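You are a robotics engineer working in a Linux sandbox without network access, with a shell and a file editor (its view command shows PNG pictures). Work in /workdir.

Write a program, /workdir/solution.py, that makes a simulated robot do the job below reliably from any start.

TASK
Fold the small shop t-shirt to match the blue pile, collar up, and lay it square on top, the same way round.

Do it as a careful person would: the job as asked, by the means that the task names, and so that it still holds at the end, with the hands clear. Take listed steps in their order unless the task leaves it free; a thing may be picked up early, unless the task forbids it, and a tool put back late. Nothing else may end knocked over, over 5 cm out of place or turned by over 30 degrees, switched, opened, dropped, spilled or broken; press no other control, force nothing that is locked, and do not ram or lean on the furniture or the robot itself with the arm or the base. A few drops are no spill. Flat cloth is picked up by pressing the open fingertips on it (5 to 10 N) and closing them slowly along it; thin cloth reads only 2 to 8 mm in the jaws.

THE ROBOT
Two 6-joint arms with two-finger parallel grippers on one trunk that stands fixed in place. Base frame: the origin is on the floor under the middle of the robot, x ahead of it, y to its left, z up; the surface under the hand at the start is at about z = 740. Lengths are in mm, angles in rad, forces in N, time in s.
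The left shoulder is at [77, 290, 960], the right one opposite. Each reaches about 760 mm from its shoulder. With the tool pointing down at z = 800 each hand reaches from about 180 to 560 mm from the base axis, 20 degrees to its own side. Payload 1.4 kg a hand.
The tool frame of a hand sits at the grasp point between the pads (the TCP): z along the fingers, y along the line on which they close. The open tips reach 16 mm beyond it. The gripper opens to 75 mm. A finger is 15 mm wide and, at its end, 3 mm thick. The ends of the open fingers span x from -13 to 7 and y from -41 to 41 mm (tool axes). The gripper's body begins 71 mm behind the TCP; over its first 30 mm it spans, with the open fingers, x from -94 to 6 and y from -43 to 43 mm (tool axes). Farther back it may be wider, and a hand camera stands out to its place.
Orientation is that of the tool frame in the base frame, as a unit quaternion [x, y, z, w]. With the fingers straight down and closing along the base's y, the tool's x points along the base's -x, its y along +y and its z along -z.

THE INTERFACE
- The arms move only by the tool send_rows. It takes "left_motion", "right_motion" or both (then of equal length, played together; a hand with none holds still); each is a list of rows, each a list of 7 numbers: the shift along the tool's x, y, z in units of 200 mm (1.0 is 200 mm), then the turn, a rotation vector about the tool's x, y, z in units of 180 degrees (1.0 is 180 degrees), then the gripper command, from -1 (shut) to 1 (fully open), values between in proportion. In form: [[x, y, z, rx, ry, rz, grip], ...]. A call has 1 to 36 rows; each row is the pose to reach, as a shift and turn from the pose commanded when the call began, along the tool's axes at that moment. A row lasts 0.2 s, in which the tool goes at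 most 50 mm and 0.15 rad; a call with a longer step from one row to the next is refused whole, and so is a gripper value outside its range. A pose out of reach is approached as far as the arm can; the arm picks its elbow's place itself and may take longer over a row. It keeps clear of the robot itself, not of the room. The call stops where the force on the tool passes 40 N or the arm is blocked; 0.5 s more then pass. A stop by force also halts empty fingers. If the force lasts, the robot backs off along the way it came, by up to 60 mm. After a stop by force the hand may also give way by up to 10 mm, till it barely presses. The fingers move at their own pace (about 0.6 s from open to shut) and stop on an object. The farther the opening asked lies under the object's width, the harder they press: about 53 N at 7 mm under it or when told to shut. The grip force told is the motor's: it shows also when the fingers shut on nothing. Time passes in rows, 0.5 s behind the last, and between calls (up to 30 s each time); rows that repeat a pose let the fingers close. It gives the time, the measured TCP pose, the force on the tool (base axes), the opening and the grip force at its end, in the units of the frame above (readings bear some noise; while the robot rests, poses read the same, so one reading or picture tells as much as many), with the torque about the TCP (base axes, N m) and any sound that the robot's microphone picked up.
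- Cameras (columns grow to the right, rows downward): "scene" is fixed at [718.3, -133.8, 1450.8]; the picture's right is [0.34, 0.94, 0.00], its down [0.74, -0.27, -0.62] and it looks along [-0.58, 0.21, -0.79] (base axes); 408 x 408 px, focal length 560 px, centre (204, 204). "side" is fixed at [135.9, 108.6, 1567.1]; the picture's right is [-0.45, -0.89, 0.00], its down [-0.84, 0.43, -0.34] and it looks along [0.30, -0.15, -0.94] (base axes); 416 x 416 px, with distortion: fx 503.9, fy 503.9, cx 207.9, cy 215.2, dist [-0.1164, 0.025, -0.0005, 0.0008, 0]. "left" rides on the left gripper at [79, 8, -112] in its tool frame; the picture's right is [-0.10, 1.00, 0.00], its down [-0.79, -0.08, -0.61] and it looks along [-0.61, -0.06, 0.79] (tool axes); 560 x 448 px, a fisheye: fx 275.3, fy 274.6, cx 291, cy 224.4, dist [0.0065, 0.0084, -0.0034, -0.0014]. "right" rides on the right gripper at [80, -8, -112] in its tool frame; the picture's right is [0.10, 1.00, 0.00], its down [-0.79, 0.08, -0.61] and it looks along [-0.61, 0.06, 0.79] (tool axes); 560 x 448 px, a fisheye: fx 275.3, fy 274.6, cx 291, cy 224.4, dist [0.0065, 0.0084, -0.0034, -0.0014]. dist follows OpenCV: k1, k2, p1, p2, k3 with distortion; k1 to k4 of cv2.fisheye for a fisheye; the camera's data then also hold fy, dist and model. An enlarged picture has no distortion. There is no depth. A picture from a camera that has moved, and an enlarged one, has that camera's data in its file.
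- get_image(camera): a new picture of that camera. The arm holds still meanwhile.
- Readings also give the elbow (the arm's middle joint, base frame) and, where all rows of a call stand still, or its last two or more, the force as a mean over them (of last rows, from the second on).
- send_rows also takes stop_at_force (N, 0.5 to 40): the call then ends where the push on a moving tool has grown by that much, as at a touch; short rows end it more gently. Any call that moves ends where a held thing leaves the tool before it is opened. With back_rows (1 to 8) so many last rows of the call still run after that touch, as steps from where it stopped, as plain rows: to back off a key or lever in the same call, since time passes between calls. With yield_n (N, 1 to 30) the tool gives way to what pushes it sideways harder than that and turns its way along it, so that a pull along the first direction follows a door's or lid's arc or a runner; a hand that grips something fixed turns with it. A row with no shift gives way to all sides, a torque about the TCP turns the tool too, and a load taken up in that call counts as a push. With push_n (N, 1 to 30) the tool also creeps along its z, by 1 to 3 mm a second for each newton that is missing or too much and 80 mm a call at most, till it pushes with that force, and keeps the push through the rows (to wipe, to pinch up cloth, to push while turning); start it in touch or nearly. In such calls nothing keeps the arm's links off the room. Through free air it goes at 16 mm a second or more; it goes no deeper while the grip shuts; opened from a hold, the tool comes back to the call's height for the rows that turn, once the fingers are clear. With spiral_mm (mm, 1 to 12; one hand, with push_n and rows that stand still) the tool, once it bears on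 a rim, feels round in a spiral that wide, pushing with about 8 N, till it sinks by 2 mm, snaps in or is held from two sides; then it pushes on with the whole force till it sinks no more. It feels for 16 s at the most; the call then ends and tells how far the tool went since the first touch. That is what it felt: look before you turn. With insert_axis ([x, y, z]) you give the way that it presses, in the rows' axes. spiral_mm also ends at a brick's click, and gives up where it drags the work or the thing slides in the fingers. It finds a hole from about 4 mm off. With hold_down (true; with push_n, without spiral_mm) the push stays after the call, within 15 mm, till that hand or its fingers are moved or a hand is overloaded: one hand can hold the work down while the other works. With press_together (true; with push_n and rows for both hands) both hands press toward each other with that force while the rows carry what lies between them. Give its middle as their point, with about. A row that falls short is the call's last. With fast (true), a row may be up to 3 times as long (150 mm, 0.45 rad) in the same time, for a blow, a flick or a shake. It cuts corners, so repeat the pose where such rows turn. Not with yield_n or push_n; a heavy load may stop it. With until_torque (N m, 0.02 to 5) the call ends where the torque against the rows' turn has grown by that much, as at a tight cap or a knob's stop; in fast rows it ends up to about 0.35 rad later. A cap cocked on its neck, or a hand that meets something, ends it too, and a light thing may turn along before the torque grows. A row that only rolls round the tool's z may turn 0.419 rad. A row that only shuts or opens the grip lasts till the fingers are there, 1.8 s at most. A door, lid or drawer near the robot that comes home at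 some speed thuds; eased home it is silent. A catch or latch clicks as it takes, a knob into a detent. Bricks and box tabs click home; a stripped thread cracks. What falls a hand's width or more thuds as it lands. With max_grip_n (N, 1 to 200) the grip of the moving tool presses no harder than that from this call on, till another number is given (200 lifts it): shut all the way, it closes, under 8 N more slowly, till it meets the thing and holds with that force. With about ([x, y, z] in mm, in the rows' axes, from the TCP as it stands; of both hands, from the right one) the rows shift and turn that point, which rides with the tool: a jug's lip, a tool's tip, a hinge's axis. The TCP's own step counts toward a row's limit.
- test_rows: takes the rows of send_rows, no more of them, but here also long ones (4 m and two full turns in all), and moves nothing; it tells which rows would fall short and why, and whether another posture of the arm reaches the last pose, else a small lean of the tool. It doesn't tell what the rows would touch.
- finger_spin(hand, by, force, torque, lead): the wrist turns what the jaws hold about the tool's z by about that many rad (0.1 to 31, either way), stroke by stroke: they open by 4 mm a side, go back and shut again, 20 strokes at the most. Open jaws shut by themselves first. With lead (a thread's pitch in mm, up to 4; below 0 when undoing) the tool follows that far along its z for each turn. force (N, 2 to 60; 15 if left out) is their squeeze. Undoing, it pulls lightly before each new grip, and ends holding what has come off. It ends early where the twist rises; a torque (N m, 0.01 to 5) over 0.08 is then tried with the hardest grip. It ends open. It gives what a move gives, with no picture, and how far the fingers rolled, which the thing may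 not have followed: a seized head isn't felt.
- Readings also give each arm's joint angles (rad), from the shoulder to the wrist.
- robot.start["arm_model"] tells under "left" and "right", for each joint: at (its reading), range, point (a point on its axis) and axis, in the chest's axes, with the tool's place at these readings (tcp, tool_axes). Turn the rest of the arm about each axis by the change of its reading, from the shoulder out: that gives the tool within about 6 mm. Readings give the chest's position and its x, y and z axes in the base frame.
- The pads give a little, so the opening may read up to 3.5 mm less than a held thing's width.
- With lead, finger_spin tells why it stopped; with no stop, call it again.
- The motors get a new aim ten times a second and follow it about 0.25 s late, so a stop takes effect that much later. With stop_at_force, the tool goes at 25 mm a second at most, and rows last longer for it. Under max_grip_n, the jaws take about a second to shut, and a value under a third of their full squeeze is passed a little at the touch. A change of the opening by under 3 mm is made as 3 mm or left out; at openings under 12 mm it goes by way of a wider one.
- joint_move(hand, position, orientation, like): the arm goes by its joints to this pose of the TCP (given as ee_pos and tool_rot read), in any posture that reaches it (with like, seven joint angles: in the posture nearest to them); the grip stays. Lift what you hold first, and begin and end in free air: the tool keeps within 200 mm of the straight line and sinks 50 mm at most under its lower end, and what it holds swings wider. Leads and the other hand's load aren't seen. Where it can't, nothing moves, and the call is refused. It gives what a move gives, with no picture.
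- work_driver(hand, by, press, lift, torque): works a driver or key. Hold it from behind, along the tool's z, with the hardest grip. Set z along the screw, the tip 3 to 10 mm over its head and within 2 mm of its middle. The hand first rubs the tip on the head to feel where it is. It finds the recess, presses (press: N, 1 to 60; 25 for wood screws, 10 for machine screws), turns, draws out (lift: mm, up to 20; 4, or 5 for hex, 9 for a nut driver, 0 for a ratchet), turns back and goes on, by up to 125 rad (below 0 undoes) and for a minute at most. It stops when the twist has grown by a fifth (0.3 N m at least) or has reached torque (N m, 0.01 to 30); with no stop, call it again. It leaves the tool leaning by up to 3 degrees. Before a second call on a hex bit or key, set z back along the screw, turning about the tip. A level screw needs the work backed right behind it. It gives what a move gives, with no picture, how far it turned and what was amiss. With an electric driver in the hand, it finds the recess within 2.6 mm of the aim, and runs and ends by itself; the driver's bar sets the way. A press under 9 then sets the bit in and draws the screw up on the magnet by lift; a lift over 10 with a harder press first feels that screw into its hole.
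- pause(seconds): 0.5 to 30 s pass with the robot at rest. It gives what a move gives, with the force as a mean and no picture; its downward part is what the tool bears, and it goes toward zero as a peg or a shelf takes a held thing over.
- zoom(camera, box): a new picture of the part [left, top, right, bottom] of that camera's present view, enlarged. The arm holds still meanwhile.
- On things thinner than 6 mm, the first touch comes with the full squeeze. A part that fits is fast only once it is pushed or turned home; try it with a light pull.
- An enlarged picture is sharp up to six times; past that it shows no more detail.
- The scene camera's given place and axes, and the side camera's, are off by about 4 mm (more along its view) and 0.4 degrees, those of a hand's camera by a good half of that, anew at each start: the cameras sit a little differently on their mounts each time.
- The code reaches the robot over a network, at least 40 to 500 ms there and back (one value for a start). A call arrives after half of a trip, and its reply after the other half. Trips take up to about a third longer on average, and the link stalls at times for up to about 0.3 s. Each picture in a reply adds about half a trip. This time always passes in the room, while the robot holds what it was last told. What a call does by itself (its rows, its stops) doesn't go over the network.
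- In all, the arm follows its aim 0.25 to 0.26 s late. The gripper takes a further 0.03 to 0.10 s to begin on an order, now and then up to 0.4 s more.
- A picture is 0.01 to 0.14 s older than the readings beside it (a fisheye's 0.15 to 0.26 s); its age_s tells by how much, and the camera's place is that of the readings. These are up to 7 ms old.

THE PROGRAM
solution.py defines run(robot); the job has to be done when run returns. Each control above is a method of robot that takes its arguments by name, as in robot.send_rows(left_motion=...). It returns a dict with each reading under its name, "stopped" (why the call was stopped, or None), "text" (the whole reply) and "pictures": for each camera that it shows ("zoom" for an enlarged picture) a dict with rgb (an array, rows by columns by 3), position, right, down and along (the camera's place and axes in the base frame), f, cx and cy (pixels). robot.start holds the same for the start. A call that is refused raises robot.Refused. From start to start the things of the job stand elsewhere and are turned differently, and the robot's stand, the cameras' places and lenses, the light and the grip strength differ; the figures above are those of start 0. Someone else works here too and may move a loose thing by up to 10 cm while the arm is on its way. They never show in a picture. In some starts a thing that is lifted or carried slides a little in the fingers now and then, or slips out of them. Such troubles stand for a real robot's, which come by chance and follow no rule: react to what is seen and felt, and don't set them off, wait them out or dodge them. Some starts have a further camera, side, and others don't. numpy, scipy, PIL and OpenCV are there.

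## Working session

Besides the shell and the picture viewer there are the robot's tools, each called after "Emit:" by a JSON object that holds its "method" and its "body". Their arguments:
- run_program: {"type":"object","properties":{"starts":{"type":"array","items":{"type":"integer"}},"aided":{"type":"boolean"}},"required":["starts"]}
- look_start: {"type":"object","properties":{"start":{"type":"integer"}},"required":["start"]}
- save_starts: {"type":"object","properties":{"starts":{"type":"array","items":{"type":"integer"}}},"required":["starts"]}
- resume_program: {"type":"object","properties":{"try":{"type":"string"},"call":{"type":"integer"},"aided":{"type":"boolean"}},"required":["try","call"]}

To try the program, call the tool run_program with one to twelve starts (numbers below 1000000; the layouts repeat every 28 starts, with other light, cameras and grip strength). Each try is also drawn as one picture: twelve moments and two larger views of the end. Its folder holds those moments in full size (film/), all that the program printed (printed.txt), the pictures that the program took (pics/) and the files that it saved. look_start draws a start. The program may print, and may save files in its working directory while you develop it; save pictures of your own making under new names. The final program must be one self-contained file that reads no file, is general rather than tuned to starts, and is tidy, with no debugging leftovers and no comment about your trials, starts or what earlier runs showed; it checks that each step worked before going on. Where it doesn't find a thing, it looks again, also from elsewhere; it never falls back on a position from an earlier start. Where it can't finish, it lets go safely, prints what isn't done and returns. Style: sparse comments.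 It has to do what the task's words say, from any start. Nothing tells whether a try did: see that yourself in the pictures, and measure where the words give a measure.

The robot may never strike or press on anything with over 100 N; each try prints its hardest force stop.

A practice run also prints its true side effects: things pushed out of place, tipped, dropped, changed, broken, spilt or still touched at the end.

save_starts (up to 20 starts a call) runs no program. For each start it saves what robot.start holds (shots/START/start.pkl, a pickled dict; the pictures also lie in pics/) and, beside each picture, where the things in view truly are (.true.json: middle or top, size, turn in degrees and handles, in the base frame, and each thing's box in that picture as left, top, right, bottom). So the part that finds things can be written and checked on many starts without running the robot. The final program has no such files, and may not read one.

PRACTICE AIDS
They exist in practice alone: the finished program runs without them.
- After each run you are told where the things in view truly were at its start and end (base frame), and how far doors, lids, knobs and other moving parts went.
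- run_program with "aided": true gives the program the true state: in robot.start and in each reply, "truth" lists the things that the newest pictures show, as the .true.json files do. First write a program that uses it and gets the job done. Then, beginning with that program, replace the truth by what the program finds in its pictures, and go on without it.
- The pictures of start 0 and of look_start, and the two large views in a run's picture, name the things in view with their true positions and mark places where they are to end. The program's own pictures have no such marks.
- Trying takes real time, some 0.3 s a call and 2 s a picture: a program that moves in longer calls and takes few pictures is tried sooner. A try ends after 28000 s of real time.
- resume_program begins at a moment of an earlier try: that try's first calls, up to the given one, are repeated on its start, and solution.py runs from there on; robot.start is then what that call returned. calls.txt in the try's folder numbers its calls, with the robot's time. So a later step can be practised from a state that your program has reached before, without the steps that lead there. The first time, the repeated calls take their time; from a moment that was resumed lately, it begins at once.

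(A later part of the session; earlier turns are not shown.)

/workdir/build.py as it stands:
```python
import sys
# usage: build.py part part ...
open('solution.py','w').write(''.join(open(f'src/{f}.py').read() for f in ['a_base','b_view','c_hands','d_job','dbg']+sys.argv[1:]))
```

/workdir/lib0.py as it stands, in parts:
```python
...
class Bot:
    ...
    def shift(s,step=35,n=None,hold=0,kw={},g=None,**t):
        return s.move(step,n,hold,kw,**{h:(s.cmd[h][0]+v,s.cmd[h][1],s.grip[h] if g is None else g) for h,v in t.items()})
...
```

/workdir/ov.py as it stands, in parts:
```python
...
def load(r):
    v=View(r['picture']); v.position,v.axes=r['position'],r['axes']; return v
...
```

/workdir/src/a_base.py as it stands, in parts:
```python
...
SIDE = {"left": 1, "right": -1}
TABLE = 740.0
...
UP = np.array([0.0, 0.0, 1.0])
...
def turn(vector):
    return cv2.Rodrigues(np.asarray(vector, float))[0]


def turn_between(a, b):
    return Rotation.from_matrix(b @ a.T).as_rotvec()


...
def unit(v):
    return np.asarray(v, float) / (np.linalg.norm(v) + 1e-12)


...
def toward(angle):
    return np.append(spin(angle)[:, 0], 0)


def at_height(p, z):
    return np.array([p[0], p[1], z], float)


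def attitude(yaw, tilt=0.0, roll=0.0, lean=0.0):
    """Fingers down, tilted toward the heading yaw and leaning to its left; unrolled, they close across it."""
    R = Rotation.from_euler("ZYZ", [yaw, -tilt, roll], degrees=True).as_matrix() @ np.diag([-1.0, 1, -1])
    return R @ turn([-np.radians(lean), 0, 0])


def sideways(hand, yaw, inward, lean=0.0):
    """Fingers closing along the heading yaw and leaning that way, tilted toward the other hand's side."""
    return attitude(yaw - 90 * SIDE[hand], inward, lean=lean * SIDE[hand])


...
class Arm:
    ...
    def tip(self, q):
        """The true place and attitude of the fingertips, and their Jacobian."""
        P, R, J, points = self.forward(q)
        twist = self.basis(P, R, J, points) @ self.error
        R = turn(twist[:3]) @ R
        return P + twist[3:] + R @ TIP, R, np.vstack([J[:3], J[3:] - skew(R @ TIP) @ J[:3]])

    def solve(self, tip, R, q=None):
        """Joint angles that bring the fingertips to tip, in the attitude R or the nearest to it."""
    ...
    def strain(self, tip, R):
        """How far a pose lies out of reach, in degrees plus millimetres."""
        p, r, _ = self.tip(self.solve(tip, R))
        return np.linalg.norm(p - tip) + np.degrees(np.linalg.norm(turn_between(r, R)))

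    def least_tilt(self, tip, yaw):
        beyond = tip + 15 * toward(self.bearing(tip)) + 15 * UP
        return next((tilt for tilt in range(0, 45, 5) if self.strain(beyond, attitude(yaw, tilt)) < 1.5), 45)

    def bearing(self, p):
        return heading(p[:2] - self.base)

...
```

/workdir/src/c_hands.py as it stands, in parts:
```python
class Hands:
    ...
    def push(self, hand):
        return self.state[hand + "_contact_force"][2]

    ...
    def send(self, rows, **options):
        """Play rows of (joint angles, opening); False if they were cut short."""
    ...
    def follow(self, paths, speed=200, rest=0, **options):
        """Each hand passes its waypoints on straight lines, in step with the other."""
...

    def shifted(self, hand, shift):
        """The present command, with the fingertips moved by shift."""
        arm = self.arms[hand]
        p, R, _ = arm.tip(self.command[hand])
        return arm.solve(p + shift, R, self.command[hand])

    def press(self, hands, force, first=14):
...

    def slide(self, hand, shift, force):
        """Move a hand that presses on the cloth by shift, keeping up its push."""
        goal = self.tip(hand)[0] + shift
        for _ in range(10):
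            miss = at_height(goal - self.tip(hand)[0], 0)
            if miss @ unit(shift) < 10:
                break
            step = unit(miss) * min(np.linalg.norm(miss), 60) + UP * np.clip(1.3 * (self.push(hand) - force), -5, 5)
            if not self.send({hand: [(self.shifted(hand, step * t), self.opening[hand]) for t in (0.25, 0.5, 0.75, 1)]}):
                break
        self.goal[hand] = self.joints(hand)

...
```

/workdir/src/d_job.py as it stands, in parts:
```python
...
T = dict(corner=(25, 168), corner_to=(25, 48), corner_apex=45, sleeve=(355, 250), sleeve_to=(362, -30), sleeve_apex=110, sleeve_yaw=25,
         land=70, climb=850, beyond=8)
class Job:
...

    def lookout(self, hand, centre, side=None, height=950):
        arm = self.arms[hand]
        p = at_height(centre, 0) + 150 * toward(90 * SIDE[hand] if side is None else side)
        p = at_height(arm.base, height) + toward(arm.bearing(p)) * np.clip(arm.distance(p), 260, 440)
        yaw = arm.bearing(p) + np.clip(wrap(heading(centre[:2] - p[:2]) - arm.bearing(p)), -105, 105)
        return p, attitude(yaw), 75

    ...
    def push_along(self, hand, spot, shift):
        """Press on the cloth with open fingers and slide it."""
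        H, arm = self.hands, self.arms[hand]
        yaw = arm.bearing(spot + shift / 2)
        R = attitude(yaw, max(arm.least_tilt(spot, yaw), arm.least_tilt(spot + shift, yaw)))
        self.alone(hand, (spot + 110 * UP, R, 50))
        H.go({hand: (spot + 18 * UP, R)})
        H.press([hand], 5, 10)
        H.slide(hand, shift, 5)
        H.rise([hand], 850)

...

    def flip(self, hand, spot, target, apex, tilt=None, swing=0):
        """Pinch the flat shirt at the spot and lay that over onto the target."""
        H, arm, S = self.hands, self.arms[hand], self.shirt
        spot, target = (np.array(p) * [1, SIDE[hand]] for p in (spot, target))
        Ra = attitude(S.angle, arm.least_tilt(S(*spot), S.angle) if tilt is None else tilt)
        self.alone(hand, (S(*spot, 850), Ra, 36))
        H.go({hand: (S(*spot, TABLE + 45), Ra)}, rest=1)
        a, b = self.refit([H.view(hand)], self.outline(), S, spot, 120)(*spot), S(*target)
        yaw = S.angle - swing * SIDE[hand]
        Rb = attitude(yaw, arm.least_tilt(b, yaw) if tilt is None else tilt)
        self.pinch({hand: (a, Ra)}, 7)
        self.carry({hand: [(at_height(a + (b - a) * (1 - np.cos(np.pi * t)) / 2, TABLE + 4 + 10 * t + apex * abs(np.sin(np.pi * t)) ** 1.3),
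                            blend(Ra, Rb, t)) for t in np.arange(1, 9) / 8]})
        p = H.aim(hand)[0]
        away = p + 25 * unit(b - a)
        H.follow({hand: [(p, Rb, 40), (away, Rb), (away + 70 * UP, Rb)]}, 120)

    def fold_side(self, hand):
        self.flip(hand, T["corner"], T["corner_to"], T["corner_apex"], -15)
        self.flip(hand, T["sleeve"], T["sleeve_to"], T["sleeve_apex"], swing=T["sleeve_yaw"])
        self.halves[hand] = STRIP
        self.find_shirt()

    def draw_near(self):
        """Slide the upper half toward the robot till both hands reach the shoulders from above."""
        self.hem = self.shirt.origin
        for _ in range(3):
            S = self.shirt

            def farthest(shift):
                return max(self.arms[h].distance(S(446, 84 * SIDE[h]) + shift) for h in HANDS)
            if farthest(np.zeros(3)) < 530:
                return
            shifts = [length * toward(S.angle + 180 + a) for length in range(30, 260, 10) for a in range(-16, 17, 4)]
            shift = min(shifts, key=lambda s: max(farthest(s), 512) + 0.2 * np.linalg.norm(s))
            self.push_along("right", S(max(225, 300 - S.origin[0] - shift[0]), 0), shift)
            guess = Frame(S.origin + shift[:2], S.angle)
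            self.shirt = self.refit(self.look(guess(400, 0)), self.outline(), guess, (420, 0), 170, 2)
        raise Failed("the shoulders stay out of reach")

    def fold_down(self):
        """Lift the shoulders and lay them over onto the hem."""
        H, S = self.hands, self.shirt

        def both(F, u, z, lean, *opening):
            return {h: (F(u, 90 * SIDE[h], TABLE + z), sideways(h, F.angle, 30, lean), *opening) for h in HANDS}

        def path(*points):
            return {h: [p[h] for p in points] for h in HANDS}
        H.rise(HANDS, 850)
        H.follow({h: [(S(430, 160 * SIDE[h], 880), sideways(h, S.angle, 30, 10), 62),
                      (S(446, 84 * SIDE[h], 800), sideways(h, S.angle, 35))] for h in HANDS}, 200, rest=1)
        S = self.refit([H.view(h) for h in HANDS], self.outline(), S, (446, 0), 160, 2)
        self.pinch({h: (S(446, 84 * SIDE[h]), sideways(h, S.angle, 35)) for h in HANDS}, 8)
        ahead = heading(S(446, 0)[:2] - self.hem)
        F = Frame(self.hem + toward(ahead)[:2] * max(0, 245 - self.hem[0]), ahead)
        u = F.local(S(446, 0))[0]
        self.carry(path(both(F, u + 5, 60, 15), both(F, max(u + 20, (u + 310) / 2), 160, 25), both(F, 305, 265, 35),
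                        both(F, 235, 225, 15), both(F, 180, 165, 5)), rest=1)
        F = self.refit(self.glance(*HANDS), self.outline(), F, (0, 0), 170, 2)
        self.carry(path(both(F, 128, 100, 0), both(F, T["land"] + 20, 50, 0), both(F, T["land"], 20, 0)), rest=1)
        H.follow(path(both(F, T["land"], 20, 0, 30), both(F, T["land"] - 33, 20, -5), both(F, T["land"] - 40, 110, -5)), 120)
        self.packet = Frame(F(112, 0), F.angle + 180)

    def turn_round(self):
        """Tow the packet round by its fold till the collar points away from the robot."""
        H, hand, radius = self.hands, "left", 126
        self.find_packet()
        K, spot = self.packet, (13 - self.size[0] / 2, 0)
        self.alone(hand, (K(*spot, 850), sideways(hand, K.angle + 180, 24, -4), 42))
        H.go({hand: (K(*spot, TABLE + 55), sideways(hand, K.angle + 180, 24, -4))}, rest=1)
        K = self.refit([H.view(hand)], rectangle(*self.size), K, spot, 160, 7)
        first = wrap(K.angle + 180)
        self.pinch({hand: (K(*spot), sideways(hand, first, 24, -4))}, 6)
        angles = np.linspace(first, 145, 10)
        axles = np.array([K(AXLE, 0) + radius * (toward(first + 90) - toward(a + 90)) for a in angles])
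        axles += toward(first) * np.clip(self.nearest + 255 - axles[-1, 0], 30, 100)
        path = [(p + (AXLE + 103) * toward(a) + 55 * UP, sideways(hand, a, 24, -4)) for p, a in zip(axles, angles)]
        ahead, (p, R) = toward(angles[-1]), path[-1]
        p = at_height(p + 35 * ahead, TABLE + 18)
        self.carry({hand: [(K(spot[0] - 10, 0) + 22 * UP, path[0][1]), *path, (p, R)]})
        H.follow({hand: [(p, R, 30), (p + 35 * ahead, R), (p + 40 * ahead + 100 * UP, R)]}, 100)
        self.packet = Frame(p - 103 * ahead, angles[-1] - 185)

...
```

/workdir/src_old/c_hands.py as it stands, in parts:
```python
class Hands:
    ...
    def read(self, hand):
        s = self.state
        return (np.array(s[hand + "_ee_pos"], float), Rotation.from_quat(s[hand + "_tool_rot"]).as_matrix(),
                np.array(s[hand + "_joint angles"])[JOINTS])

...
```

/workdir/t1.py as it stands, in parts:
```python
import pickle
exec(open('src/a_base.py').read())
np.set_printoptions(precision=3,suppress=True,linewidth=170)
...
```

```bash
cd /workdir && python3 - <<'EOF'
p='src/d_job.py'; s=open(p).read()
s=s.replace('''            shifts = [length * toward(S.angle + 180 + a) for length in range(30, 260, 10) for a in range(-16, 17, 4)]
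''','''            shifts = [-length * toward(S.angle) for length in range(30, 260, 10)]
''')
s=s.replace("np.clip(self.nearest + 255 - axles[-1, 0], 30, 100)","np.clip(max(self.nearest + 255, 455) - axles[-1, 0], 30, 110)")
s=s.replace('''        p = at_height(p + 35 * ahead, TABLE + 18)
''','''        p = at_height(p + 25 * ahead, TABLE + 18)
''')
s=s.replace('''        H.follow({hand: [(p, R, 30), (p + 35 * ahead, R), (p + 40 * ahead + 100 * UP, R)]}, 100)
''','''        upright = sideways(hand, angles[-1], 5)
        H.follow({hand: [(p, R, 30), (p + 35 * ahead + 5 * UP, upright), (p + 35 * ahead + 100 * UP, upright)]}, 100)
''')
s=s.replace("side=None, height=950","side=None, height=935")
open(p,'w').write(s)
EOF
python3 build.py f1; python3 -c "
import pickle;print(*pickle.load(open('layouts.pkl','rb')))" > /tmp/ls; cat /tmp/ls | tr ' ' '\n' | xargs -P2 -I{} sh -c 'python3 dry.py {} > /tmp/dry{}.txt 2>&1'; for s in $(cat /tmp/ls); do echo "## $s $(grep -E '^-- 6' /tmp/dry$s.txt | cut -d' ' -f9-) $(grep PULL /tmp/dry$s.txt)"; awk '/^==/{k=$2} />>|strain|FAILED|Error/{print "   " k, $0}' /tmp/dry$s.txt | cut -c1-90 | awk '!($2=="strain" && $3<12)' | head -8; done
```

```text
## 0 (50,-35)@8.7 packet (382,296)@-40.0 pile (320,-361)@23.0   PULL -87.0 1.9 [-32. -88.]
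   7   >> 80 ['BEAM right', 'BEAM right']
## 1 (56,-0)@-3.0 packet (400,261)@-40.0 pile (424,-450)@20.0   PULL -80.0 1.3 [-15.5 -88. ]
   6   strain 14.0 [557. -26. 797.] q [ 30.  68.  40.  50.  67. -59.]
## 2 (30,-104)@22.5 packet (352,318)@-40.0 pile (336,-332)@26.0   PULL -86.0 2.7 [-35.6 -88. ]
   2   >> 17 ['LOW right 752', 'LOW right 752']
   4   >> 46 ['BEAM right', 'BEAM right']
   4   >> 47 ['BEAM right', 'BEAM right']
   6   >> 65 ['BEAM left', 'BEAM left']
   6   >> 66 ['BEAM left', 'BEAM left']
   7   >> 73 ['BEAM right', 'BEAM right']
   7   >> 74 ['BEAM right', 'BEAM right']
   7   >> 75 ['BEAM right', 'BEAM right']
## 3 (75,20)@-1.8 packet (440,287)@-40.0 pile (462,-398)@-24.0   PULL -86.0 1.5 [ 46.8 -88. ]
   6   strain 19.6 [600.   3. 797.] q [ 25.  69.  40.  44.  67. -61.]
   6   strain 18.0 [630.  54. 797.] q [ 20.  69.  40.  41.  69. -50.]
   6   strain 14.1 [645. 111. 797.] q [ 15.  69.  40.  42.  71. -39.]
## 5 (23,45)@4.5 packet (383,353)@-40.0 pile (370,-360)@9.0   PULL -81.0 0.5 [  0. -88.]
## 6 (74,-96)@8.4 packet (383,230)@-40.0 pile (378,-466)@-3.0   PULL -83.0 0.5 [ 15.5 -88. ]
   6   strain 12.2 [563. -24. 797.] q [ 29.  68.  40.  47.  69. -48.]
## 7 (54,-38)@7.8 packet (387,288)@-40.0 pile (553,-400)@8.0   PULL -68.0 0.8 [ 21.9 -88. ]
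   7   strain 12.9 [ 579. -466.  820.] q [-19.  64.  40.  60.  79. -26.]
   7   strain 14.7 [ 590. -492.  800.] q [-21.  66.  40.  54.  82. -28.]
   7   strain 14.7 [ 590. -492.  800.] q [-21.  66.  40.  54.  82. -28.]
   7   strain 14.4 [ 597. -541.  800.] q [-24.  67.  40.  49.  84. -31.]
   7   strain 19.6 [ 597. -541.  890.] q [-24.  57.  40.  53.  84. -31.]
## 8 (99,-228)@21.9 packet (347,160)@-40.0 pile (442,-534)@2.0   PULL -74.0 0.7 [ 21.9 -88. ]
   6   >> 65 ['BEAM left', 'BEAM left']
   6   >> 66 ['BEAM left', 'BEAM left']
   7   strain 13.8 [ 471. -679.  890.] q [-42.  56.  40.  62.  82. -43.]
## 10 (73,-53)@6.3 packet (398,263)@-40.0 pile (410,-412)@11.0   PULL -85.0 1.5 [ -9.2 -88. ]
   6   strain 12.6 [575.   2. 797.] q [ 26.  68.  40.  49.  68. -53.]
## 11 (44,92)@-3.9 packet (384,348)@-40.0 pile (338,-439)@-11.0   PULL -87.0 0.4 [ 21.9 -88. ]
## 12 (77,1)@0.5 packet (405,283)@-40.0 pile (414,-452)@2.0   PULL -84.0 0.7 [  6.2 -88. ]
   6   strain 12.7 [570.   6. 797.] q [ 26.  68.  40.  51.  67. -59.]
## 14 (67,54)@-4.2 packet (387,311)@-40.0 pile (423,-468)@29.0   PULL -81.0 2.4 [-32. -88.]
## 15 (71,47)@-5.0 packet (383,300)@-40.0 pile (416,-401)@-24.0   PULL -86.0 1.5 [ 46.8 -88. ]
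## 16 (64,-73)@9.8 packet (398,265)@-40.0 pile (440,-367)@-8.0   PULL -82.0 0.8 [ 25.2 -88. ]
## 17 (58,44)@-0.4 packet (390,320)@-40.0 pile (374,-472)@11.0   PULL -85.0 1.0 [ -9.2 -88. ]
## 18 (60,66)@-3.4 packet (384,326)@-40.0 pile (316,-448)@13.0   PULL -87.0 0.9 [-15.5 -88. ]
## 19 (69,-31)@4.2 packet (419,273)@-40.0 pile (534,-435)@-18.0   PULL -78.0 1.8 [ 50.8 -88. ]
   6   strain 16.2 [592.   7. 797.] q [ 25.  68.  40.  46.  68. -55.]
   6   strain 13.5 [616.  58. 797.] q [ 20.  68.  40.  45.  70. -45.]
   7   strain 13.7 [ 541. -590.  890.] q [-31.  56.  40.  58.  87. -13.]
## 21 (42,-96)@20.6 packet (364,312)@-40.0 pile (332,-329)@6.0   PULL -88.0 1.1 [ -6.2 -88. ]
   2   >> 24 ['LOW right 752', 'LOW right 752']
   4   >> 53 ['BEAM right', 'BEAM right']
   4   >> 54 ['BEAM right', 'BEAM right']
## 22 (82,-197)@24.1 packet (342,210)@-40.0 pile (314,-455)@-19.0   PULL -89.0 0.7 [ 32. -88.]
   6   >> 64 ['BEAM left', 'BEAM left']
   6   >> 65 ['BEAM left', 'BEAM left']
   6   >> 66 ['BEAM left', 'BEAM left']
## 23 (75,-89)@9.9 packet (381,246)@-40.0 pile (336,-504)@16.0   PULL -86.0 1.2 [-18.7 -88. ]
## 24 (73,-55)@7.0 packet (383,263)@-40.0 pile (373,-378)@9.0   PULL -85.0 1.0 [ -6.2 -88. ]
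## 26 (81,-131)@11.9 packet (377,212)@-40.0 pile (371,-593)@-17.0   PULL -87.0 0.8 [ 32. -88.]
```

```bash
cd /workdir && python3 - <<'EOF'
p='src/a_base.py'; s=open(p).read()
s=s.replace('''    def least_tilt(self, tip, yaw):
        beyond = tip + 15 * toward(self.bearing(tip)) + 15 * UP
        return next((tilt for tilt in range(0, 45, 5) if self.strain(beyond, attitude(yaw, tilt)) < 1.5), 45)
''','''    def stance(self, tip, yaw):
        """The most upright attitude that reaches the tip; close to the trunk it tilts back, to keep the camera off it."""
        beyond = tip + 15 * toward(self.bearing(tip)) + 15 * UP
        tilts = range(-15 if tip[0] < 330 else 0, 42, 3)
        return attitude(yaw, next((t for t in tilts if self.strain(beyond, attitude(yaw, t)) < 1.5), 42))
''')
open(p,'w').write(s)
p='src/c_hands.py'; s=open(p).read()
s=s.replace('''    def shifted(self, hand, shift):
        """The present command, with the fingertips moved by shift."""
        arm = self.arms[hand]
        p, R, _ = arm.tip(self.command[hand])
        return arm.solve(p + shift, R, self.command[hand])
''','''    def shifted(self, hand, shift, swing=np.zeros(3)):
        """The present command, with the fingertips moved by shift and turned by swing."""
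        arm = self.arms[hand]
        p, R, _ = arm.tip(self.command[hand])
        return arm.solve(p + shift, turn(swing) @ R, self.command[hand])
''')
s=s.replace('''    def slide(self, hand, shift, force):
        """Move a hand that presses on the cloth by shift, keeping up its push."""''','''    def slide(self, hand, shift, R, force):
        """Move a hand that presses on the cloth by shift and into the attitude R, keeping up its push."""''')
s=s.replace('''            step = unit(miss) * min(np.linalg.norm(miss), 60) + UP * np.clip(1.3 * (self.push(hand) - force), -5, 5)
            if not self.send({hand: [(self.shifted(hand, step * t), self.opening[hand]) for t in (0.25, 0.5, 0.75, 1)]}):
''','''            share = min(1, 60 / np.linalg.norm(miss))
            step = miss * share + UP * np.clip(1.3 * (self.push(hand) - force), -5, 5)
            swing = share * turn_between(self.arms[hand].tip(self.command[hand])[1], R)
            if not self.send({hand: [(self.shifted(hand, step * t, swing * t), self.opening[hand]) for t in (0.25, 0.5, 0.75, 1)]}):
''')
open(p,'w').write(s)
p='src/d_job.py'; s=open(p).read()
s=s.replace('''        R = attitude(yaw, max(arm.least_tilt(spot, yaw), arm.least_tilt(spot + shift, yaw)))
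''','''        R = arm.stance(spot, yaw)
''')
s=s.replace("H.slide(hand, shift, 5)","H.slide(hand, shift, arm.stance(spot + shift, yaw), 5)")
s=s.replace("Ra = attitude(S.angle, arm.least_tilt(S(*spot), S.angle) if tilt is None else tilt)","Ra = arm.stance(S(*spot), S.angle)")
s=s.replace('''        yaw = S.angle - swing * SIDE[hand]
        Rb = attitude(yaw, arm.least_tilt(b, yaw) if tilt is None else tilt)
''','''        Rb = arm.stance(b, S.angle - swing * SIDE[hand])
''')
s=s.replace("apex, tilt=None, swing=0","apex, swing=0").replace('T["corner_apex"], -15)','T["corner_apex"])').replace('swing=T["sleeve_yaw"]','T["sleeve_yaw"]')
s=s.replace("S(max(225, 300 - S.origin[0] - shift[0]), 0)","S(max(225, 290 - S.origin[0] - shift[0]), 0)")
s=s.replace("max(0, 245 - self.hem[0])","max(0, 240 + 1.6 * abs(ahead) - self.hem[0])")
s=s.replace("- axles[-1, 0], 30, 110)","- axles[-1, 0], 30, 140)")
s=s.replace("max(self.nearest + 255, 455)","max(self.nearest + 250, 460)")
open(p,'w').write(s)
EOF
cat > dryall.sh <<'EOF'
cat /tmp/ls | tr ' ' '\n' | xargs -P2 -I{} sh -c 'python3 dry.py {} > /tmp/dry{}.txt 2>&1'; for s in $(cat /tmp/ls); do awk -v s=$s '/^==/{k=$2} />>|strain|FAILED|Error/{print s, k, $0}' /tmp/dry$s.txt | cut -c1-90 | awk '!($3=="strain" && $4<21)' | head -6; done
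EOF
python3 build.py f1; sh dryall.sh
```

```text
2 2   >> 17 ['LOW right 752', 'LOW right 752']
2 7   >> 73 ['BEAM right', 'BEAM right']
2 7   >> 74 ['BEAM right', 'BEAM right']
2 7   >> 75 ['BEAM right', 'BEAM right']
2 7   >> 76 ['BEAM right', 'BEAM right']
2 7   >> 77 ['BEAM right', 'BEAM right']
3 6   strain 21.3 [608.   3. 797.] q [ 25.  69.  40.  42.  67. -60.]
```

```bash
cd /workdir && sed -i 's/- axles\[-1, 0\], 30, 140)/- axles[-1, 0], 30, 165)/; s/max(self.nearest + 250, 460)/max(self.nearest + 245, 468)/' src/d_job.py && python3 build.py f1; sh dryall.sh; grep -E "^-- 6" /tmp/dry2.txt
```

```text
2 2   >> 17 ['LOW right 752', 'LOW right 752']
2 7   >> 80 ['BEAM right', 'BEAM right']
-- 6 call 66 t=128/2 pics 0 shirt (30,-104)@22.5 packet (387,333)@-40.0 pile (336,-332)@26.0
```

Emit:
{"method": "run_program", "body": {"starts": [364,365,366,367,368,369,370,371,372,373,374,375], "aided": true}}

```text
start 364: the program crashed; ended at 46 s after 46 calls; force stops 0; side effects: st shirt is still touched; picture: runs/033_start364/film.png
truly, at the start (base frame, mm): small shop t-shirt middle [484.0, 31.0, 742.0], its own corners (two of the hem, then the upper outer ends) [[255.0, -188.0, 742.0], [200.0, 172.0, 743.0], [568.0, 322.0, 743.0], [651.0, -221.0, 743.0]], the middle of its top edge [705.0, 65.0, 742.0], 100% lying open; folded blue t-shirt middle [320.0, -361.0, 771.0], turned -67.0 degrees; folded blue t-shirt middle [327.0, -352.0, 750.0], turned -69.0 degrees
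truly, at the end (base frame, mm): small shop t-shirt middle [478.0, 38.0, 744.0], its own corners (two of the hem, then the upper outer ends) [[234.0, -61.0, 757.0], [198.0, 168.0, 742.0], [566.0, 320.0, 742.0], [611.0, -205.0, 741.0]], the middle of its top edge [703.0, 63.0, 742.0], 92% lying open; folded blue t-shirt middle [327.0, -352.0, 750.0], turned -69.0 degrees; folded blue t-shirt middle [320.0, -361.0, 771.0], turned -67.0 degrees; red pack middle [413.0, 820.0, 751.0], turned 0.0 degrees
e fingers got no hold of the cloth')
Traceback (most recent call last):
  File "solution.py", line 972, in play
    try: step()
         ~~~~^^
  File "solution.py", line 899, in <lambda>
    ("fold the right side in", lambda: self.fold_side("right")), ("fold the left side in", lambda: self.fold_side("left")),
                                       ~~~~~~~~~~~~~~^^^^^^^^^
  File "solution.py", line 745, in fold_side
    self.flip(hand, T["sleeve"], T["sleeve_to"], T["sleeve_apex"], T["sleeve_yaw"])
    ~~~~~~~~~^^^^^^^^^^^^^^^^^^^^^^^^^^^^^^^^^^^^^^^^^^^^^^^^^^^^^^^^^^^^^^^^^^^^^^
  File "solution.py", line 736, in flip
    self.pinch({hand: (a, Ra)}, 7)
    ~~~~~~~~~~^^^^^^^^^^^^^^^^^^^^
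  File "solution.py", line 721, in pinch
    raise Missed("the fingers got no hold of the cloth")
<run_path>.Missed: the fingers got no hold of the cloth

During handling of the above exception, another exception occurred:

Traceback (most recent call last):
  File "solution.py", line 981, in run
    play(Job(Spy(robot)))
    ~~~~^^^^^^^^^^^^^^^^^
  File "solution.py", line 975, in play
    TAG[0] = "fail"; J.glance(*HANDS); J.clear(); J.look(J.hands.tip("left")[0] * [1, 0, 1]); dump(); return
                                       ~~~~~~~^^
  File "solution.py", line 894, in clear
    H.go({h: (*H.aim(h), 50) for h in HANDS}, rest=2)
    ~~~~^^^^^^^^^^^^^^^^^^^^^^^^^^^^^^^^^^^^^^^^^^^^^
  File "solution.py", line 530, in go
    return self.follow({h: [g] for h, g in goals.items()}, speed, rest)
           ~~~~~~~~~~~^^^^^^^^^^^^^^^^^^^^^^^^^^^^^^^^^^^^^^^^^^^^^^^^^
  File "solution.py", line 502, in follow
    return self.send({h: r[1:] + r[-1:] * rest for h, r in rows.items()}, **options)
           ~~~~~~~~~^^^^^^^^^^^^^^^^^^^^^^^^^^^^^^^^^^^^^^^^^^^^^^^^^^^^^^^^^^^^^^^^
  File "solution.py", line 482, in send
    self.state = self.robot.send_rows(**motions, **options)
                 ~~~~~~~~~~~~~~~~~~~~^^^^^^^^^^^^^^^^^^^^^^
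  File "solution.py", line 918, in call
    o = getattr(s.r, name)(**k); s.n += 1
Refused: row 1 steps farther than a row can; nothing moved

start 365: the program ran to its end; ended at 83 s after 52 calls; force stops 0; side effects: none; picture: runs/033_start365/film.png
truly, at the start (base frame, mm): small shop t-shirt middle [505.0, -23.0, 742.0], its own corners (two of the hem, then the upper outer ends) [[236.0, -192.0, 742.0], [255.0, 172.0, 743.0], [646.0, 244.0, 743.0], [617.0, -304.0, 743.0]], the middle of its top edge [729.0, -35.0, 742.0], 100% lying open; folded blue t-shirt middle [424.0, -450.0, 771.0], turned -70.0 degrees; folded blue t-shirt middle [433.0, -438.0, 750.0], turned -73.0 degrees
truly, at the end (base frame, mm): small shop t-shirt middle [500.0, -17.0, 744.0], its own corners (two of the hem, then the upper outer ends) [[251.0, -61.0, 753.0], [251.0, 165.0, 742.0], [642.0, 242.0, 743.0], [581.0, -286.0, 741.0]], the middle of its top edge [725.0, -37.0, 742.0], 93% lying open; folded blue t-shirt middle [424.0, -450.0, 771.0], turned -70.0 degrees; folded blue t-shirt middle [433.0, -438.0, 750.0], turned -73.0 degrees
failed fold the right side in Missed('the fingers got no hold of the cloth')

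start 366: the program ran to its end; ended at 57 s after 53 calls; force stops 0; side effects: none; picture: runs/033_start366/film.png
truly, at the start (base frame, mm): small shop t-shirt middle [491.0, 87.0, 742.0], its own corners (two of the hem, then the upper outer ends) [[321.0, -181.0, 742.0], [182.0, 156.0, 743.0], [503.0, 389.0, 743.0], [714.0, -118.0, 743.0]], the middle of its top edge [698.0, 172.0, 742.0], 100% lying open; folded blue t-shirt middle [336.0, -332.0, 771.0], turned -64.0 degrees; folded blue t-shirt middle [343.0, -324.0, 750.0], turned -67.0 degrees
truly, at the end (base frame, mm): small shop t-shirt middle [484.0, 92.0, 744.0], its own corners (two of the hem, then the upper outer ends) [[273.0, -53.0, 760.0], [181.0, 152.0, 742.0], [503.0, 388.0, 742.0], [667.0, -117.0, 741.0]], the middle of its top edge [697.0, 170.0, 742.0], 93% lying open; folded blue t-shirt middle [336.0, -332.0, 771.0], turned -64.0 degrees; folded blue t-shirt middle [343.0, -324.0, 750.0], turned -67.0 degrees
failed fold the right side in Missed('the fingers got no hold of the cloth')

start 367: the program ran to its end; ended at 106 s after 72 calls; force stops 0; side effects: none; picture: runs/033_start367/film.png
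truly, at the start (base frame, mm): small shop t-shirt middle [555.0, 155.0, 742.0], its own corners (two of the hem, then the upper outer ends) [[289.0, -19.0, 742.0], [301.0, 346.0, 743.0], [691.0, 425.0, 743.0], [673.0, -124.0, 743.0]], the middle of its top edge [779.0, 148.0, 742.0], 100% lying open
truly, at the end (base frame, mm): small shop t-shirt middle [533.0, 28.0, 745.0], its own corners (two of the hem, then the upper outer ends) [[277.0, -20.0, 754.0], [333.0, 228.0, 742.0], [646.0, 282.0, 742.0], [593.0, -244.0, 742.0]], the middle of its top edge [738.0, 6.0, 742.0], 85% lying open; folded blue t-shirt middle [462.0, -398.0, 771.0], turned -114.0 degrees; folded blue t-shirt middle [472.0, -394.0, 750.0], turned -117.0 degrees
failed fold the right side in Missed('the fingers got no hold of the cloth')

start 368: the program ran to its end; ended at 183 s after 145 calls; force stops 0; side effects: none; picture: runs/033_start368/film.png
truly, at the start (base frame, mm): small shop t-shirt middle [535.0, -62.0, 742.0], its own corners (two of the hem, then the upper outer ends) [[272.0, -240.0, 742.0], [279.0, 125.0, 743.0], [667.0, 210.0, 743.0], [657.0, -339.0, 743.0]], the middle of its top edge [759.0, -66.0, 742.0], 100% lying open; folded blue t-shirt middle [469.0, -550.0, 771.0], turned -103.0 degrees; folded blue t-shirt middle [479.0, -552.0, 750.0], turned -106.0 degrees
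truly, at the end (base frame, mm): small shop t-shirt middle [341.0, -5.0, 742.0], its own corners (two of the hem, then the upper outer ends) [[131.0, -44.0, 667.0], [142.0, 28.0, 681.0], [437.0, -46.0, 771.0], [447.0, 10.0, 759.0]], the middle of its top edge [549.0, -10.0, 742.0], 42% lying open; folded blue t-shirt middle [469.0, -550.0, 771.0], turned -103.0 degrees; folded blue t-shirt middle [479.0, -552.0, 750.0], turned -106.0 degrees
failed fold the shirt in half Missed('the fingers got no hold of the cloth')

start 369: the program ran to its end; ended at 159 s after 122 calls; force stops 0; side effects: none; picture: runs/033_start369/film.png
truly, at the start (base frame, mm): small shop t-shirt middle [461.0, 80.0, 742.0], its own corners (two of the hem, then the upper outer ends) [[216.0, -122.0, 742.0], [188.0, 241.0, 743.0], [566.0, 363.0, 743.0], [609.0, -184.0, 743.0]], the middle of its top edge [684.0, 98.0, 742.0], 100% lying open; folded blue t-shirt middle [371.0, -360.0, 771.0], turned -81.0 degrees; folded blue t-shirt middle [382.0, -348.0, 750.0], turned -84.0 degrees
truly, at the end (base frame, mm): small shop t-shirt middle [307.0, 74.0, 732.0], its own corners (two of the hem, then the upper outer ends) [[155.0, 27.0, 622.0], [151.0, 87.0, 613.0], [395.0, 43.0, 755.0], [413.0, 101.0, 750.0]], the middle of its top edge [512.0, 99.0, 742.0], 39% lying open; folded blue t-shirt middle [371.0, -360.0, 771.0], turned -81.0 degrees; folded blue t-shirt middle [382.0, -348.0, 750.0], turned -84.0 degrees
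failed fold the shirt in half Missed('the fingers got no hold of the cloth')

start 370: the program ran to its end; ended at 70 s after 52 calls; force stops 0; side effects: none; picture: runs/033_start370/film.png
truly, at the start (base frame, mm): small shop t-shirt middle [479.0, -37.0, 742.0], its own corners (two of the hem, then the upper outer ends) [[249.0, -255.0, 742.0], [195.0, 106.0, 743.0], [564.0, 253.0, 743.0], [645.0, -290.0, 743.0]], the middle of its top edge [700.0, -4.0, 742.0], 100% lying open; folded blue t-shirt middle [378.0, -466.0, 771.0], turned -93.0 degrees; folded blue t-shirt middle [387.0, -465.0, 750.0], turned -96.0 degrees
truly, at the end (base frame, mm): small shop t-shirt middle [471.0, -28.0, 744.0], its own corners (two of the hem, then the upper outer ends) [[228.0, -121.0, 758.0], [194.0, 102.0, 742.0], [564.0, 252.0, 742.0], [586.0, -272.0, 741.0]], the middle of its top edge [697.0, -8.0, 742.0], 92% lying open; folded blue t-shirt middle [378.0, -466.0, 771.0], turned -93.0 degrees; folded blue t-shirt middle [387.0, -465.0, 750.0], turned -96.0 degrees
failed fold the right side in Missed('the fingers got no hold of the cloth')

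start 371: the program ran to its end; ended at 111 s after 71 calls; force stops 0; side effects: none; picture: runs/033_start371/film.png
truly, at the start (base frame, mm): small shop t-shirt middle [520.0, 143.0, 742.0], its own corners (two of the hem, then the upper outer ends) [[287.0, -73.0, 742.0], [238.0, 289.0, 743.0], [608.0, 432.0, 743.0], [683.0, -111.0, 743.0]], the middle of its top edge [742.0, 174.0, 742.0], 100% lying open
truly, at the end (base frame, mm): small shop t-shirt middle [499.0, 18.0, 744.0], its own corners (two of the hem, then the upper outer ends) [[256.0, -61.0, 754.0], [237.0, 166.0, 742.0], [604.0, 294.0, 742.0], [602.0, -240.0, 741.0]], the middle of its top edge [716.0, 25.0, 742.0], 90% lying open; folded blue t-shirt middle [553.0, -400.0, 771.0], turned -82.0 degrees; folded blue t-shirt middle [565.0, -389.0, 750.0], turned -85.0 degrees
failed fold the right side in Missed('the fingers got no hold of the cloth')

start 372: the program ran to its end; ended at 60 s after 51 calls; force stops 0; side effects: none; picture: runs/033_start372/film.png
truly, at the start (base frame, mm): small shop t-shirt middle [479.0, -76.0, 742.0], its own corners (two of the hem, then the upper outer ends) [[306.0, -341.0, 742.0], [171.0, -3.0, 743.0], [495.0, 226.0, 743.0], [699.0, -283.0, 743.0]], the middle of its top edge [687.0, 8.0, 742.0], 100% lying open; folded blue t-shirt middle [442.0, -534.0, 771.0], turned -88.0 degrees; folded blue t-shirt middle [451.0, -528.0, 750.0], turned -90.0 degrees
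truly, at the end (base frame, mm): small shop t-shirt middle [474.0, -73.0, 744.0], its own corners (two of the hem, then the upper outer ends) [[270.0, -218.0, 757.0], [169.0, -13.0, 742.0], [491.0, 223.0, 742.0], [645.0, -267.0, 742.0]], the middle of its top edge [684.0, 4.0, 742.0], 93% lying open; folded blue t-shirt middle [442.0, -534.0, 771.0], turned -88.0 degrees
failed fold the right side in Missed('the fingers got no hold of the cloth')

start 373: the program ran to its end; ended at 71 s after 53 calls; force stops 0; side effects: none; picture: runs/033_start373/film.png
truly, at the start (base frame, mm): small shop t-shirt middle [461.0, 68.0, 742.0], its own corners (two of the hem, then the upper outer ends) [[187.0, -91.0, 742.0], [218.0, 272.0, 743.0], [611.0, 331.0, 743.0], [564.0, -216.0, 743.0]], the middle of its top edge [684.0, 49.0, 742.0], 100% lying open; folded blue t-shirt middle [354.0, -467.0, 771.0], turned -93.0 degrees; folded blue t-shirt middle [363.0, -467.0, 750.0], turned -95.0 degrees
truly, at the end (base frame, mm): small shop t-shirt middle [456.0, 75.0, 744.0], its own corners (two of the hem, then the upper outer ends) [[205.0, 44.0, 759.0], [215.0, 267.0, 742.0], [610.0, 328.0, 742.0], [517.0, -199.0, 742.0]], the middle of its top edge [675.0, 44.0, 742.0], 92% lying open; folded blue t-shirt middle [354.0, -467.0, 771.0], turned -93.0 degrees; folded blue t-shirt middle [363.0, -467.0, 750.0], turned -95.0 degrees
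failed fold the right side in Missed('the fingers got no hold of the cloth')

start 374: the program ran to its end; ended at 76 s after 70 calls; force stops 0; side effects: none; picture: runs/033_start374/film.png
truly, at the start (base frame, mm): small shop t-shirt middle [530.0, 65.0, 742.0], its own corners (two of the hem, then the upper outer ends) [[292.0, -145.0, 742.0], [252.0, 218.0, 743.0], [626.0, 352.0, 743.0], [686.0, -194.0, 743.0]], the middle of its top edge [753.0, 90.0, 742.0], 100% lying open; folded blue t-shirt middle [410.0, -412.0, 771.0], turned -79.0 degrees; folded blue t-shirt middle [421.0, -400.0, 750.0], turned -81.0 degrees
truly, at the end (base frame, mm): small shop t-shirt middle [508.0, 8.0, 744.0], its own corners (two of the hem, then the upper outer ends) [[267.0, -79.0, 760.0], [249.0, 158.0, 742.0], [609.0, 283.0, 742.0], [606.0, -242.0, 742.0]], the middle of its top edge [730.0, 17.0, 742.0], 90% lying open; folded blue t-shirt middle [410.0, -412.0, 771.0], turned -79.0 degrees; folded blue t-shirt middle [421.0, -400.0, 750.0], turned -81.0 degrees
failed fold the right side in Missed('the fingers got no hold of the cloth')

start 375: the program ran to its end; ended at 301 s after 178 calls; force stops 0; side effects: none; picture: runs/033_start375/film.png
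truly, at the start (base frame, mm): small shop t-shirt middle [453.0, 64.0, 742.0], its own corners (two of the hem, then the upper outer ends) [[181.0, -100.0, 742.0], [206.0, 264.0, 743.0], [598.0, 330.0, 743.0], [561.0, -218.0, 743.0]], the middle of its top edge [676.0, 49.0, 742.0], 100% lying open; folded blue t-shirt middle [338.0, -439.0, 771.0], turned -101.0 degrees; folded blue t-shirt middle [348.0, -442.0, 750.0], turned -103.0 degrees
truly, at the end (base frame, mm): small shop t-shirt middle [311.0, -434.0, 791.0], its own corners (two of the hem, then the upper outer ends) [[420.0, -423.0, 790.0], [409.0, -526.0, 794.0], [317.0, -512.0, 793.0], [328.0, -379.0, 793.0]], the middle of its top edge [416.0, -479.0, 789.0], 26% lying open; folded blue t-shirt middle [348.0, -445.0, 750.0], turned -103.0 degrees; folded blue t-shirt middle [352.0, -482.0, 771.0], turned -86.0 degrees
```

```bash
cd /workdir; for s in 364 365 366 367 370 371 372 373 374; do echo "# $s"; grep -E "refit|press|close|!!" runs/033_start$s/log.txt | tail -3 | cut -c1-150; done; cat runs/033_start375/log.txt | grep -v truth| cut -c1-150
```

```text
# 364
  close True #25 t=27/97 r tip=[ 282. -163.  743.] err=[  2.   8. -17.] cmd=[ -3.  -4. -13.] rerr=[ 2. -0. -0.] F=[-1. -2.  7.] w=3.2
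  refit pic14 [ 355 -250] [ 618. -204.] -> [-17.  13.] -0.5
  press False #41 t=46/191 r tip=[ 617. -185.  740.] err=[ 17.   6. -20.] cmd=[-12.  -1. -31.] rerr=[ 1. -4. -0.] F=[-3. -0.  6.] w=36.8
# 365
  close True #25 t=45/156 r tip=[ 252. -172.  743.] err=[ -0.   7. -17.] cmd=[ -3.  -4. -10.] rerr=[ 2.  0. -1.] F=[1. 0. 7.] w=2.8
  refit pic14 [ 355 -250] [ 582. -281.] -> [-29.  22.] -10.9
  press False #41 t=70/256 r tip=[ 566. -257.  739.] err=[ 13.   2. -21.] cmd=[ -7.  -1. -24.] rerr=[ 1. -4. -0.] F=[-4. -1.  6.] w=34.7
# 366
  close True #26 t=32/147 r tip=[ 344. -148.  741.] err=[  1.   7. -19.] cmd=[ -5.  -5. -15.] rerr=[ 2. -0. -0.] F=[ 0. -1. 10.] w=5.3
  refit pic14 [ 355 -250] [ 678. -107.] -> [-44.   2.] -9.8
  press False #42 t=50/247 r tip=[648. -99. 741.] err=[ 14.   6. -19.] cmd=[ -7.  -2. -22.] rerr=[ 2. -4. -0.] F=[-4. -2.  3.] w=35.6
# 367
  close True #45 t=67/249 r tip=[ 307. -106.  742.] err=[  9.  10. -18.] cmd=[ -0.  -1. -14.] rerr=[ 2. -1. -1.] F=[-1. -2.  6.] w=3.0
  refit pic18 [ 355 -250] [ 616. -233.] -> [-33.  22.] -7.7
  press False #61 t=94/351 r tip=[ 598. -210.  742.] err=[ 15.   1. -18.] cmd=[ -8.  -1. -23.] rerr=[ 0. -4. -1.] F=[-1. -0.  4.] w=34.0
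# 370
  close True #25 t=37/157 r tip=[ 267. -227.  743.] err=[  3.   8. -17.] cmd=[ -4.  -4. -10.] rerr=[ 2. -1. -1.] F=[ 0. -0.  8.] w=3.0
  refit pic14 [ 355 -250] [ 606. -269.] -> [-39.  18.] -11.5
  press False #41 t=61/286 r tip=[ 582. -251.  743.] err=[ 15.   0. -17.] cmd=[-10.   1. -26.] rerr=[ 0. -4. -1.] F=[-0. -0.  6.] w=35.9
# 371
  close True #44 t=71/216 r tip=[ 282. -164.  742.] err=[  2.   8. -18.] cmd=[ -5.  -3. -11.] rerr=[ 2. -0. -1.] F=[ 2. -0.  8.] w=2.9
  refit pic18 [ 355 -250] [ 620. -226.] -> [-37.  11.] -7.9
  press False #60 t=97/308 r tip=[ 601. -211.  741.] err=[ 19.   5. -19.] cmd=[ -7.  -1. -23.] rerr=[ 1. -5.  0.] F=[-3. -0.  5.] w=36.8
# 372
  refit pic14 [ 355 -250] [ 658. -272.] -> [-3. 11.] 5.2
  press True #39 t=49/243 r tip=[ 669. -256.  749.] err=[ 14.   5. -11.] cmd=[-15.   1. -37.] rerr=[ 0. -3.  1.] F=[-5. -1.  7.] w=37.1
  close False #40 t=51/268 r tip=[ 672. -252.  749.] err=[ 17.   9. -11.] cmd=[-18.  -3. -37.] rerr=[ 1. -4.  1.] F=[-1.  0.  7.] w=0.0
# 373
  close True #26 t=36/125 r tip=[212. -66. 743.] err=[  3.  12. -17.] cmd=[ -4.  -8. -12.] rerr=[ 3.  0. -1.] F=[ 0. -1.  7.] w=3.1
  refit pic14 [ 355 -250] [ 532. -189.] -> [-27.  25.] -9.1
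  press False #42 t=60/275 r tip=[ 522. -158.  742.] err=[ 17.   5. -18.] cmd=[ -4.  -4. -23.] rerr=[ 1. -4. -1.] F=[-2.  0.  6.] w=35.9
# 374
  close True #43 t=48/164 r tip=[ 298. -177.  743.] err=[  1.   6. -17.] cmd=[ -4.  -3. -12.] rerr=[ 1. -0. -1.] F=[ 0. -0.  7.] w=2.5
  refit pic18 [ 355 -250] [ 632. -238.] -> [-33.  20.] -10.0
  press False #59 t=69/246 r tip=[ 611. -216.  742.] err=[ 13.   2. -18.] cmd=[-10.   1. -26.] rerr=[ 0. -4. -0.] F=[-2. -0.  5.] w=34.4
== 0 find the shirt and the pile
  search (199,92)@-5.0 0.91
  search (340,-436)@-12.0 0.79
-- 0 call 16 t=18/33 pics 12 shirt (188,82)@-3.9 packet None pile (340,-436)@-12.0
== 1 bring the shirt into reach
-- 1 call 16 t=18/33 pics 12 shirt (188,82)@-3.9 packet None pile (340,-436)@-12.0
== 2 fold the right side in
  agree 0.92
  refit pic13 [  25 -168] [201. -87.] -> [-2.  2.] 0.1
  press True #24 t=33/70 r tip=[201. -83. 744.] err=[  2.   2. -16.] cmd=[ -2.   1. -10.] rerr=[ 1. -0. -0.] F=[-0. -3.  9.] w=34.8
  close True #25 t=36/115 r tip=[201. -73. 744.] err=[  2.  12. -16.] cmd=[ -2.  -8. -10.] rerr=[ 3.  0. -1.] F=[ 0. -1.  7.] w=3.0
  carry #26 t=39/158 r tip=[209.  26. 759.] err=[-0. -6.  5.] cmd=[ 0.  6. -5.] rerr=[-0. -0.  0.] F=[-2. -5.  2.] w=3.0
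  agree 0.90
  refit pic14 [ 355 -250] [ 525. -192.] -> [-28.  28.] -10.6
  press True #40 t=58/245 r tip=[ 502. -162.  742.] err=[  5.   2. -18.] cmd=[ -1.  -2. -20.] rerr=[ 0. -2. -0.] F=[ 1. -0.  7.] w=35.1
  close True #41 t=62/273 r tip=[ 504. -162.  742.] err=[  7.   3. -18.] cmd=[ -3.  -2. -20.] rerr=[ 0. -2. -0.] F=[-0. -0.  8.] w=1.9
  carry #42 t=68/307 r tip=[551.  85. 765.] err=[-0. -2. 11.] cmd=[  0.   2. -11.] rerr=[ 1.  1. -1.] F=[1. 0. 0.] w=1.9
  search (181,85)@-3.9 0.88
-- 2 call 49 t=74/332 pics 18 shirt (185,82)@-3.9 packet None pile (340,-436)@-12.0
== 3 fold the left side in
  agree 0.95
  refit pic19 [ 25 168] [222. 248.] -> [-2. -6.] 0.6
  press True #57 t=89/354 l tip=[224. 241. 740.] err=[  4.  -1. -20.] cmd=[-5. -1. -9.] rerr=[ 0. -1.  0.] F=[ 1.  1. 10.] w=34.8
  close True #58 t=97/391 l tip=[221. 233. 740.] err=[  2.  -9. -20.] cmd=[-2.  6. -9.] rerr=[-2. -0.  1.] F=[ 0. -1. 10.] w=3.0
  carry #59 t=100/403 l tip=[210. 136. 759.] err=[-3.  7.  5.] cmd=[ 3. -7. -5.] rerr=[ 1. -0. -1.] F=[-2.  2.  1.] w=3.0
  agree 0.88
  refit pic20 [355 250] [556. 307.] -> [-36. -24.] 9.4
  press True #74 t=122/460 l tip=[536. 282. 738.] err=[ 16.  -2. -22.] cmd=[ -6.  -2. -23.] rerr=[ 0. -4.  0.] F=[-2.  1.  7.] w=35.6
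  close True #75 t=124/474 l tip=[538. 283. 738.] err=[ 18.  -0. -22.] cmd=[ -8.  -3. -23.] rerr=[ 1. -4.  0.] F=[1. 0. 8.] w=1.6
  carry #76 t=130/500 l tip=[548.  29. 769.] err=[ 3.  2. 15.] cmd=[ -3.  -2. -15.] rerr=[-1. -0.  1.] F=[ 1. -0.  2.] w=1.6
  search (175,89)@-3.9 0.84
-- 3 call 83 t=137/518 pics 24 shirt (178,86)@-2.9 packet None pile (340,-436)@-12.0
== 4 draw the shoulders near
  press True #93 t=152/567 r tip=[437.  76. 745.] err=[  7.   3. -15.] cmd=[ -7.  -3. -23.] rerr=[ 1. -1.  0.] F=[-0. -1.  4.] w=50.0
  slide [-140.    7.   -0.] #96 t=158/599 r tip=[293.  87. 745.] err=[0. 0. 0.] cmd=[-36. -26. -19.] rerr=[0. 0. 0.] F=[6. 4. 7.] w=49.7
  agree 0.77
  refit pic28 (420, 0) [458.  71.] -> [-7.  1.] -1.3
-- 4 call 102 t=163/614 pics 28 shirt (32,103)@-4.2 packet None pile (340,-436)@-12.0
== 5 fold the shirt in half
  agree 0.70
  refit pic30 (446, 0) [476.  70.] -> [ 1. -6.] 2.4
  press True #112 t=178/655 l tip=[483. 145. 745.] err=[  4.  -3. -15.] cmd=[ -8.  -3. -23.] rerr=[-1. -1.  1.] F=[-5.  3. 10.] w=60.5
  press True #112 t=178/655 r tip=[480. -15. 745.] err=[  5.   5. -15.] cmd=[ -5.  -5. -27.] rerr=[ 2. -1.  0.] F=[-2. -3.  7.] w=62.1
  close True #113 t=183/687 l tip=[475. 140. 744.] err=[ -4.  -7. -16.] cmd=[  0.   2. -22.] rerr=[-2.  2.  1.] F=[-5.  2.  9.] w=5.1
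  close True #113 t=183/687 r tip=[479.  -9. 744.] err=[  4.  11. -16.] cmd=[ -4. -11. -26.] rerr=[ 4. -0.  1.] F=[-3. -2.  8.] w=4.9
  carry #114 t=188/733 l tip=[437. 152. 903.] err=[ 5. -6. -2.] cmd=[-5.  6.  2.] rerr=[-0. -0.  0.] F=[ 3. -2.  1.] w=4.9
  carry #114 t=188/733 r tip=[425. -21. 899.] err=[ 6.  1. -6.] cmd=[-6. -1.  6.] rerr=[-0.  0. -1.] F=[5. 3. 1.] w=4.3
  agree 0.96
  refit pic34 (0, 0) [246.  81.] -> [18. -3.] 1.3
  carry #119 t=193/777 l tip=[348. 162. 768.] err=[ 9. -3.  8.] cmd=[-9.  3. -8.] rerr=[-1. -2. -0.] F=[-0. -0.  3.] w=4.9
  carry #119 t=193/777 r tip=[339.  -7. 773.] err=[ 9.  9. 13.] cmd=[ -9.  -9. -13.] rerr=[ 2. -2.  1.] F=[1. 1. 3.] w=4.3
-- 5 call 120 t=196/794 pics 34 shirt (32,103)@-4.2 packet (376,72)@177.1 pile (340,-436)@-12.0
== 6 turn it round
  search (378,72)@177.1 0.90
  packet pic38 (377,72)@176.7 [229.7 203.3]
  agree 0.74
  refit pic39 (np.float64(-101.84898341278897), 0) [479.  66.] -> [1. 1.] -1.1
  press True #136 t=215/854 l tip=[484.  66. 742.] err=[  4.  -1. -18.] cmd=[ -7.  -2. -23.] rerr=[-0. -1. -0.] F=[0. 1. 6.] w=41.6
  !! 137 stopped in row 5 (left hand): the held thing left the tool; the commanded pose is now the measured one
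  close True #137 t=217/871 l tip=[480.  64. 744.] err=[0. 0. 0.] cmd=[0. 0. 0.] rerr=[0. 0. 0.] F=[-1.  1.  4.] w=7.3
  carry #138 t=225/916 l tip=[316. 408. 760.] err=[ 4. -4.  2.] cmd=[-4.  4. -2.] rerr=[-1.  0. -0.] F=[ 2. -1.  2.] w=3.0
-- 6 call 139 t=228/930 pics 39 shirt (32,103)@-4.2 packet (397,353)@-40.0 pile (340,-436)@-12.0
== 7 lay it on the pile
  search (330,-438)@-14.0 0.80
  search (396,336)@-44.0 0.85
  packet pic46 (399,342)@-43.4 [229.8 188. ]
  agree 0.90
  refit pic47 [ 19. -76.] [361. 274.] -> [11. -3.] -2.0
  press True #159 t=263/965 r tip=[365. 264. 758.] err=[ 1. -2. -7.] cmd=[  4.  -5. -16.] rerr=[-0.  0. -0.] F=[-1. -2.  4.] w=47.8
  close True #161 t=267/984 r tip=[387. 288. 757.] err=[23. 22. -8.] cmd=[  3.  -8. -22.] rerr=[ 3. -1. -1.] F=[-5. -6.  4.] w=7.0
  carry #162 t=274/1012 r tip=[ 315. -188.  791.] err=[-5.  1. -4.] cmd=[ 5. -1.  4.] rerr=[-1.  0. -1.] F=[-5.  1. -0.] w=6.5
  carry #164 t=279/1047 r tip=[ 321. -486.  820.] err=[-8. 12. -0.] cmd=[  8. -12.   0.] rerr=[ 2.  1. -1.] F=[-3.  5.  0.] w=6.2
  carry #166 t=281/1059 r tip=[ 319. -508.  802.] err=[-10.  18.   2.] cmd=[ 10. -18.  -2.] rerr=[ 3.  1. -1.] F=[-3.  4.  1.] w=6.5
-- 7 call 169 t=285/1087 pics 50 shirt (32,103)@-4.2 packet (412,337)@-45.4 pile (327,-440)@-12.3
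== 8 check
-- 8 call 178 t=300/1100 pics 53 shirt (32,103)@-4.2 packet (412,337)@-45.4 pile (327,-440)@-12.3
```

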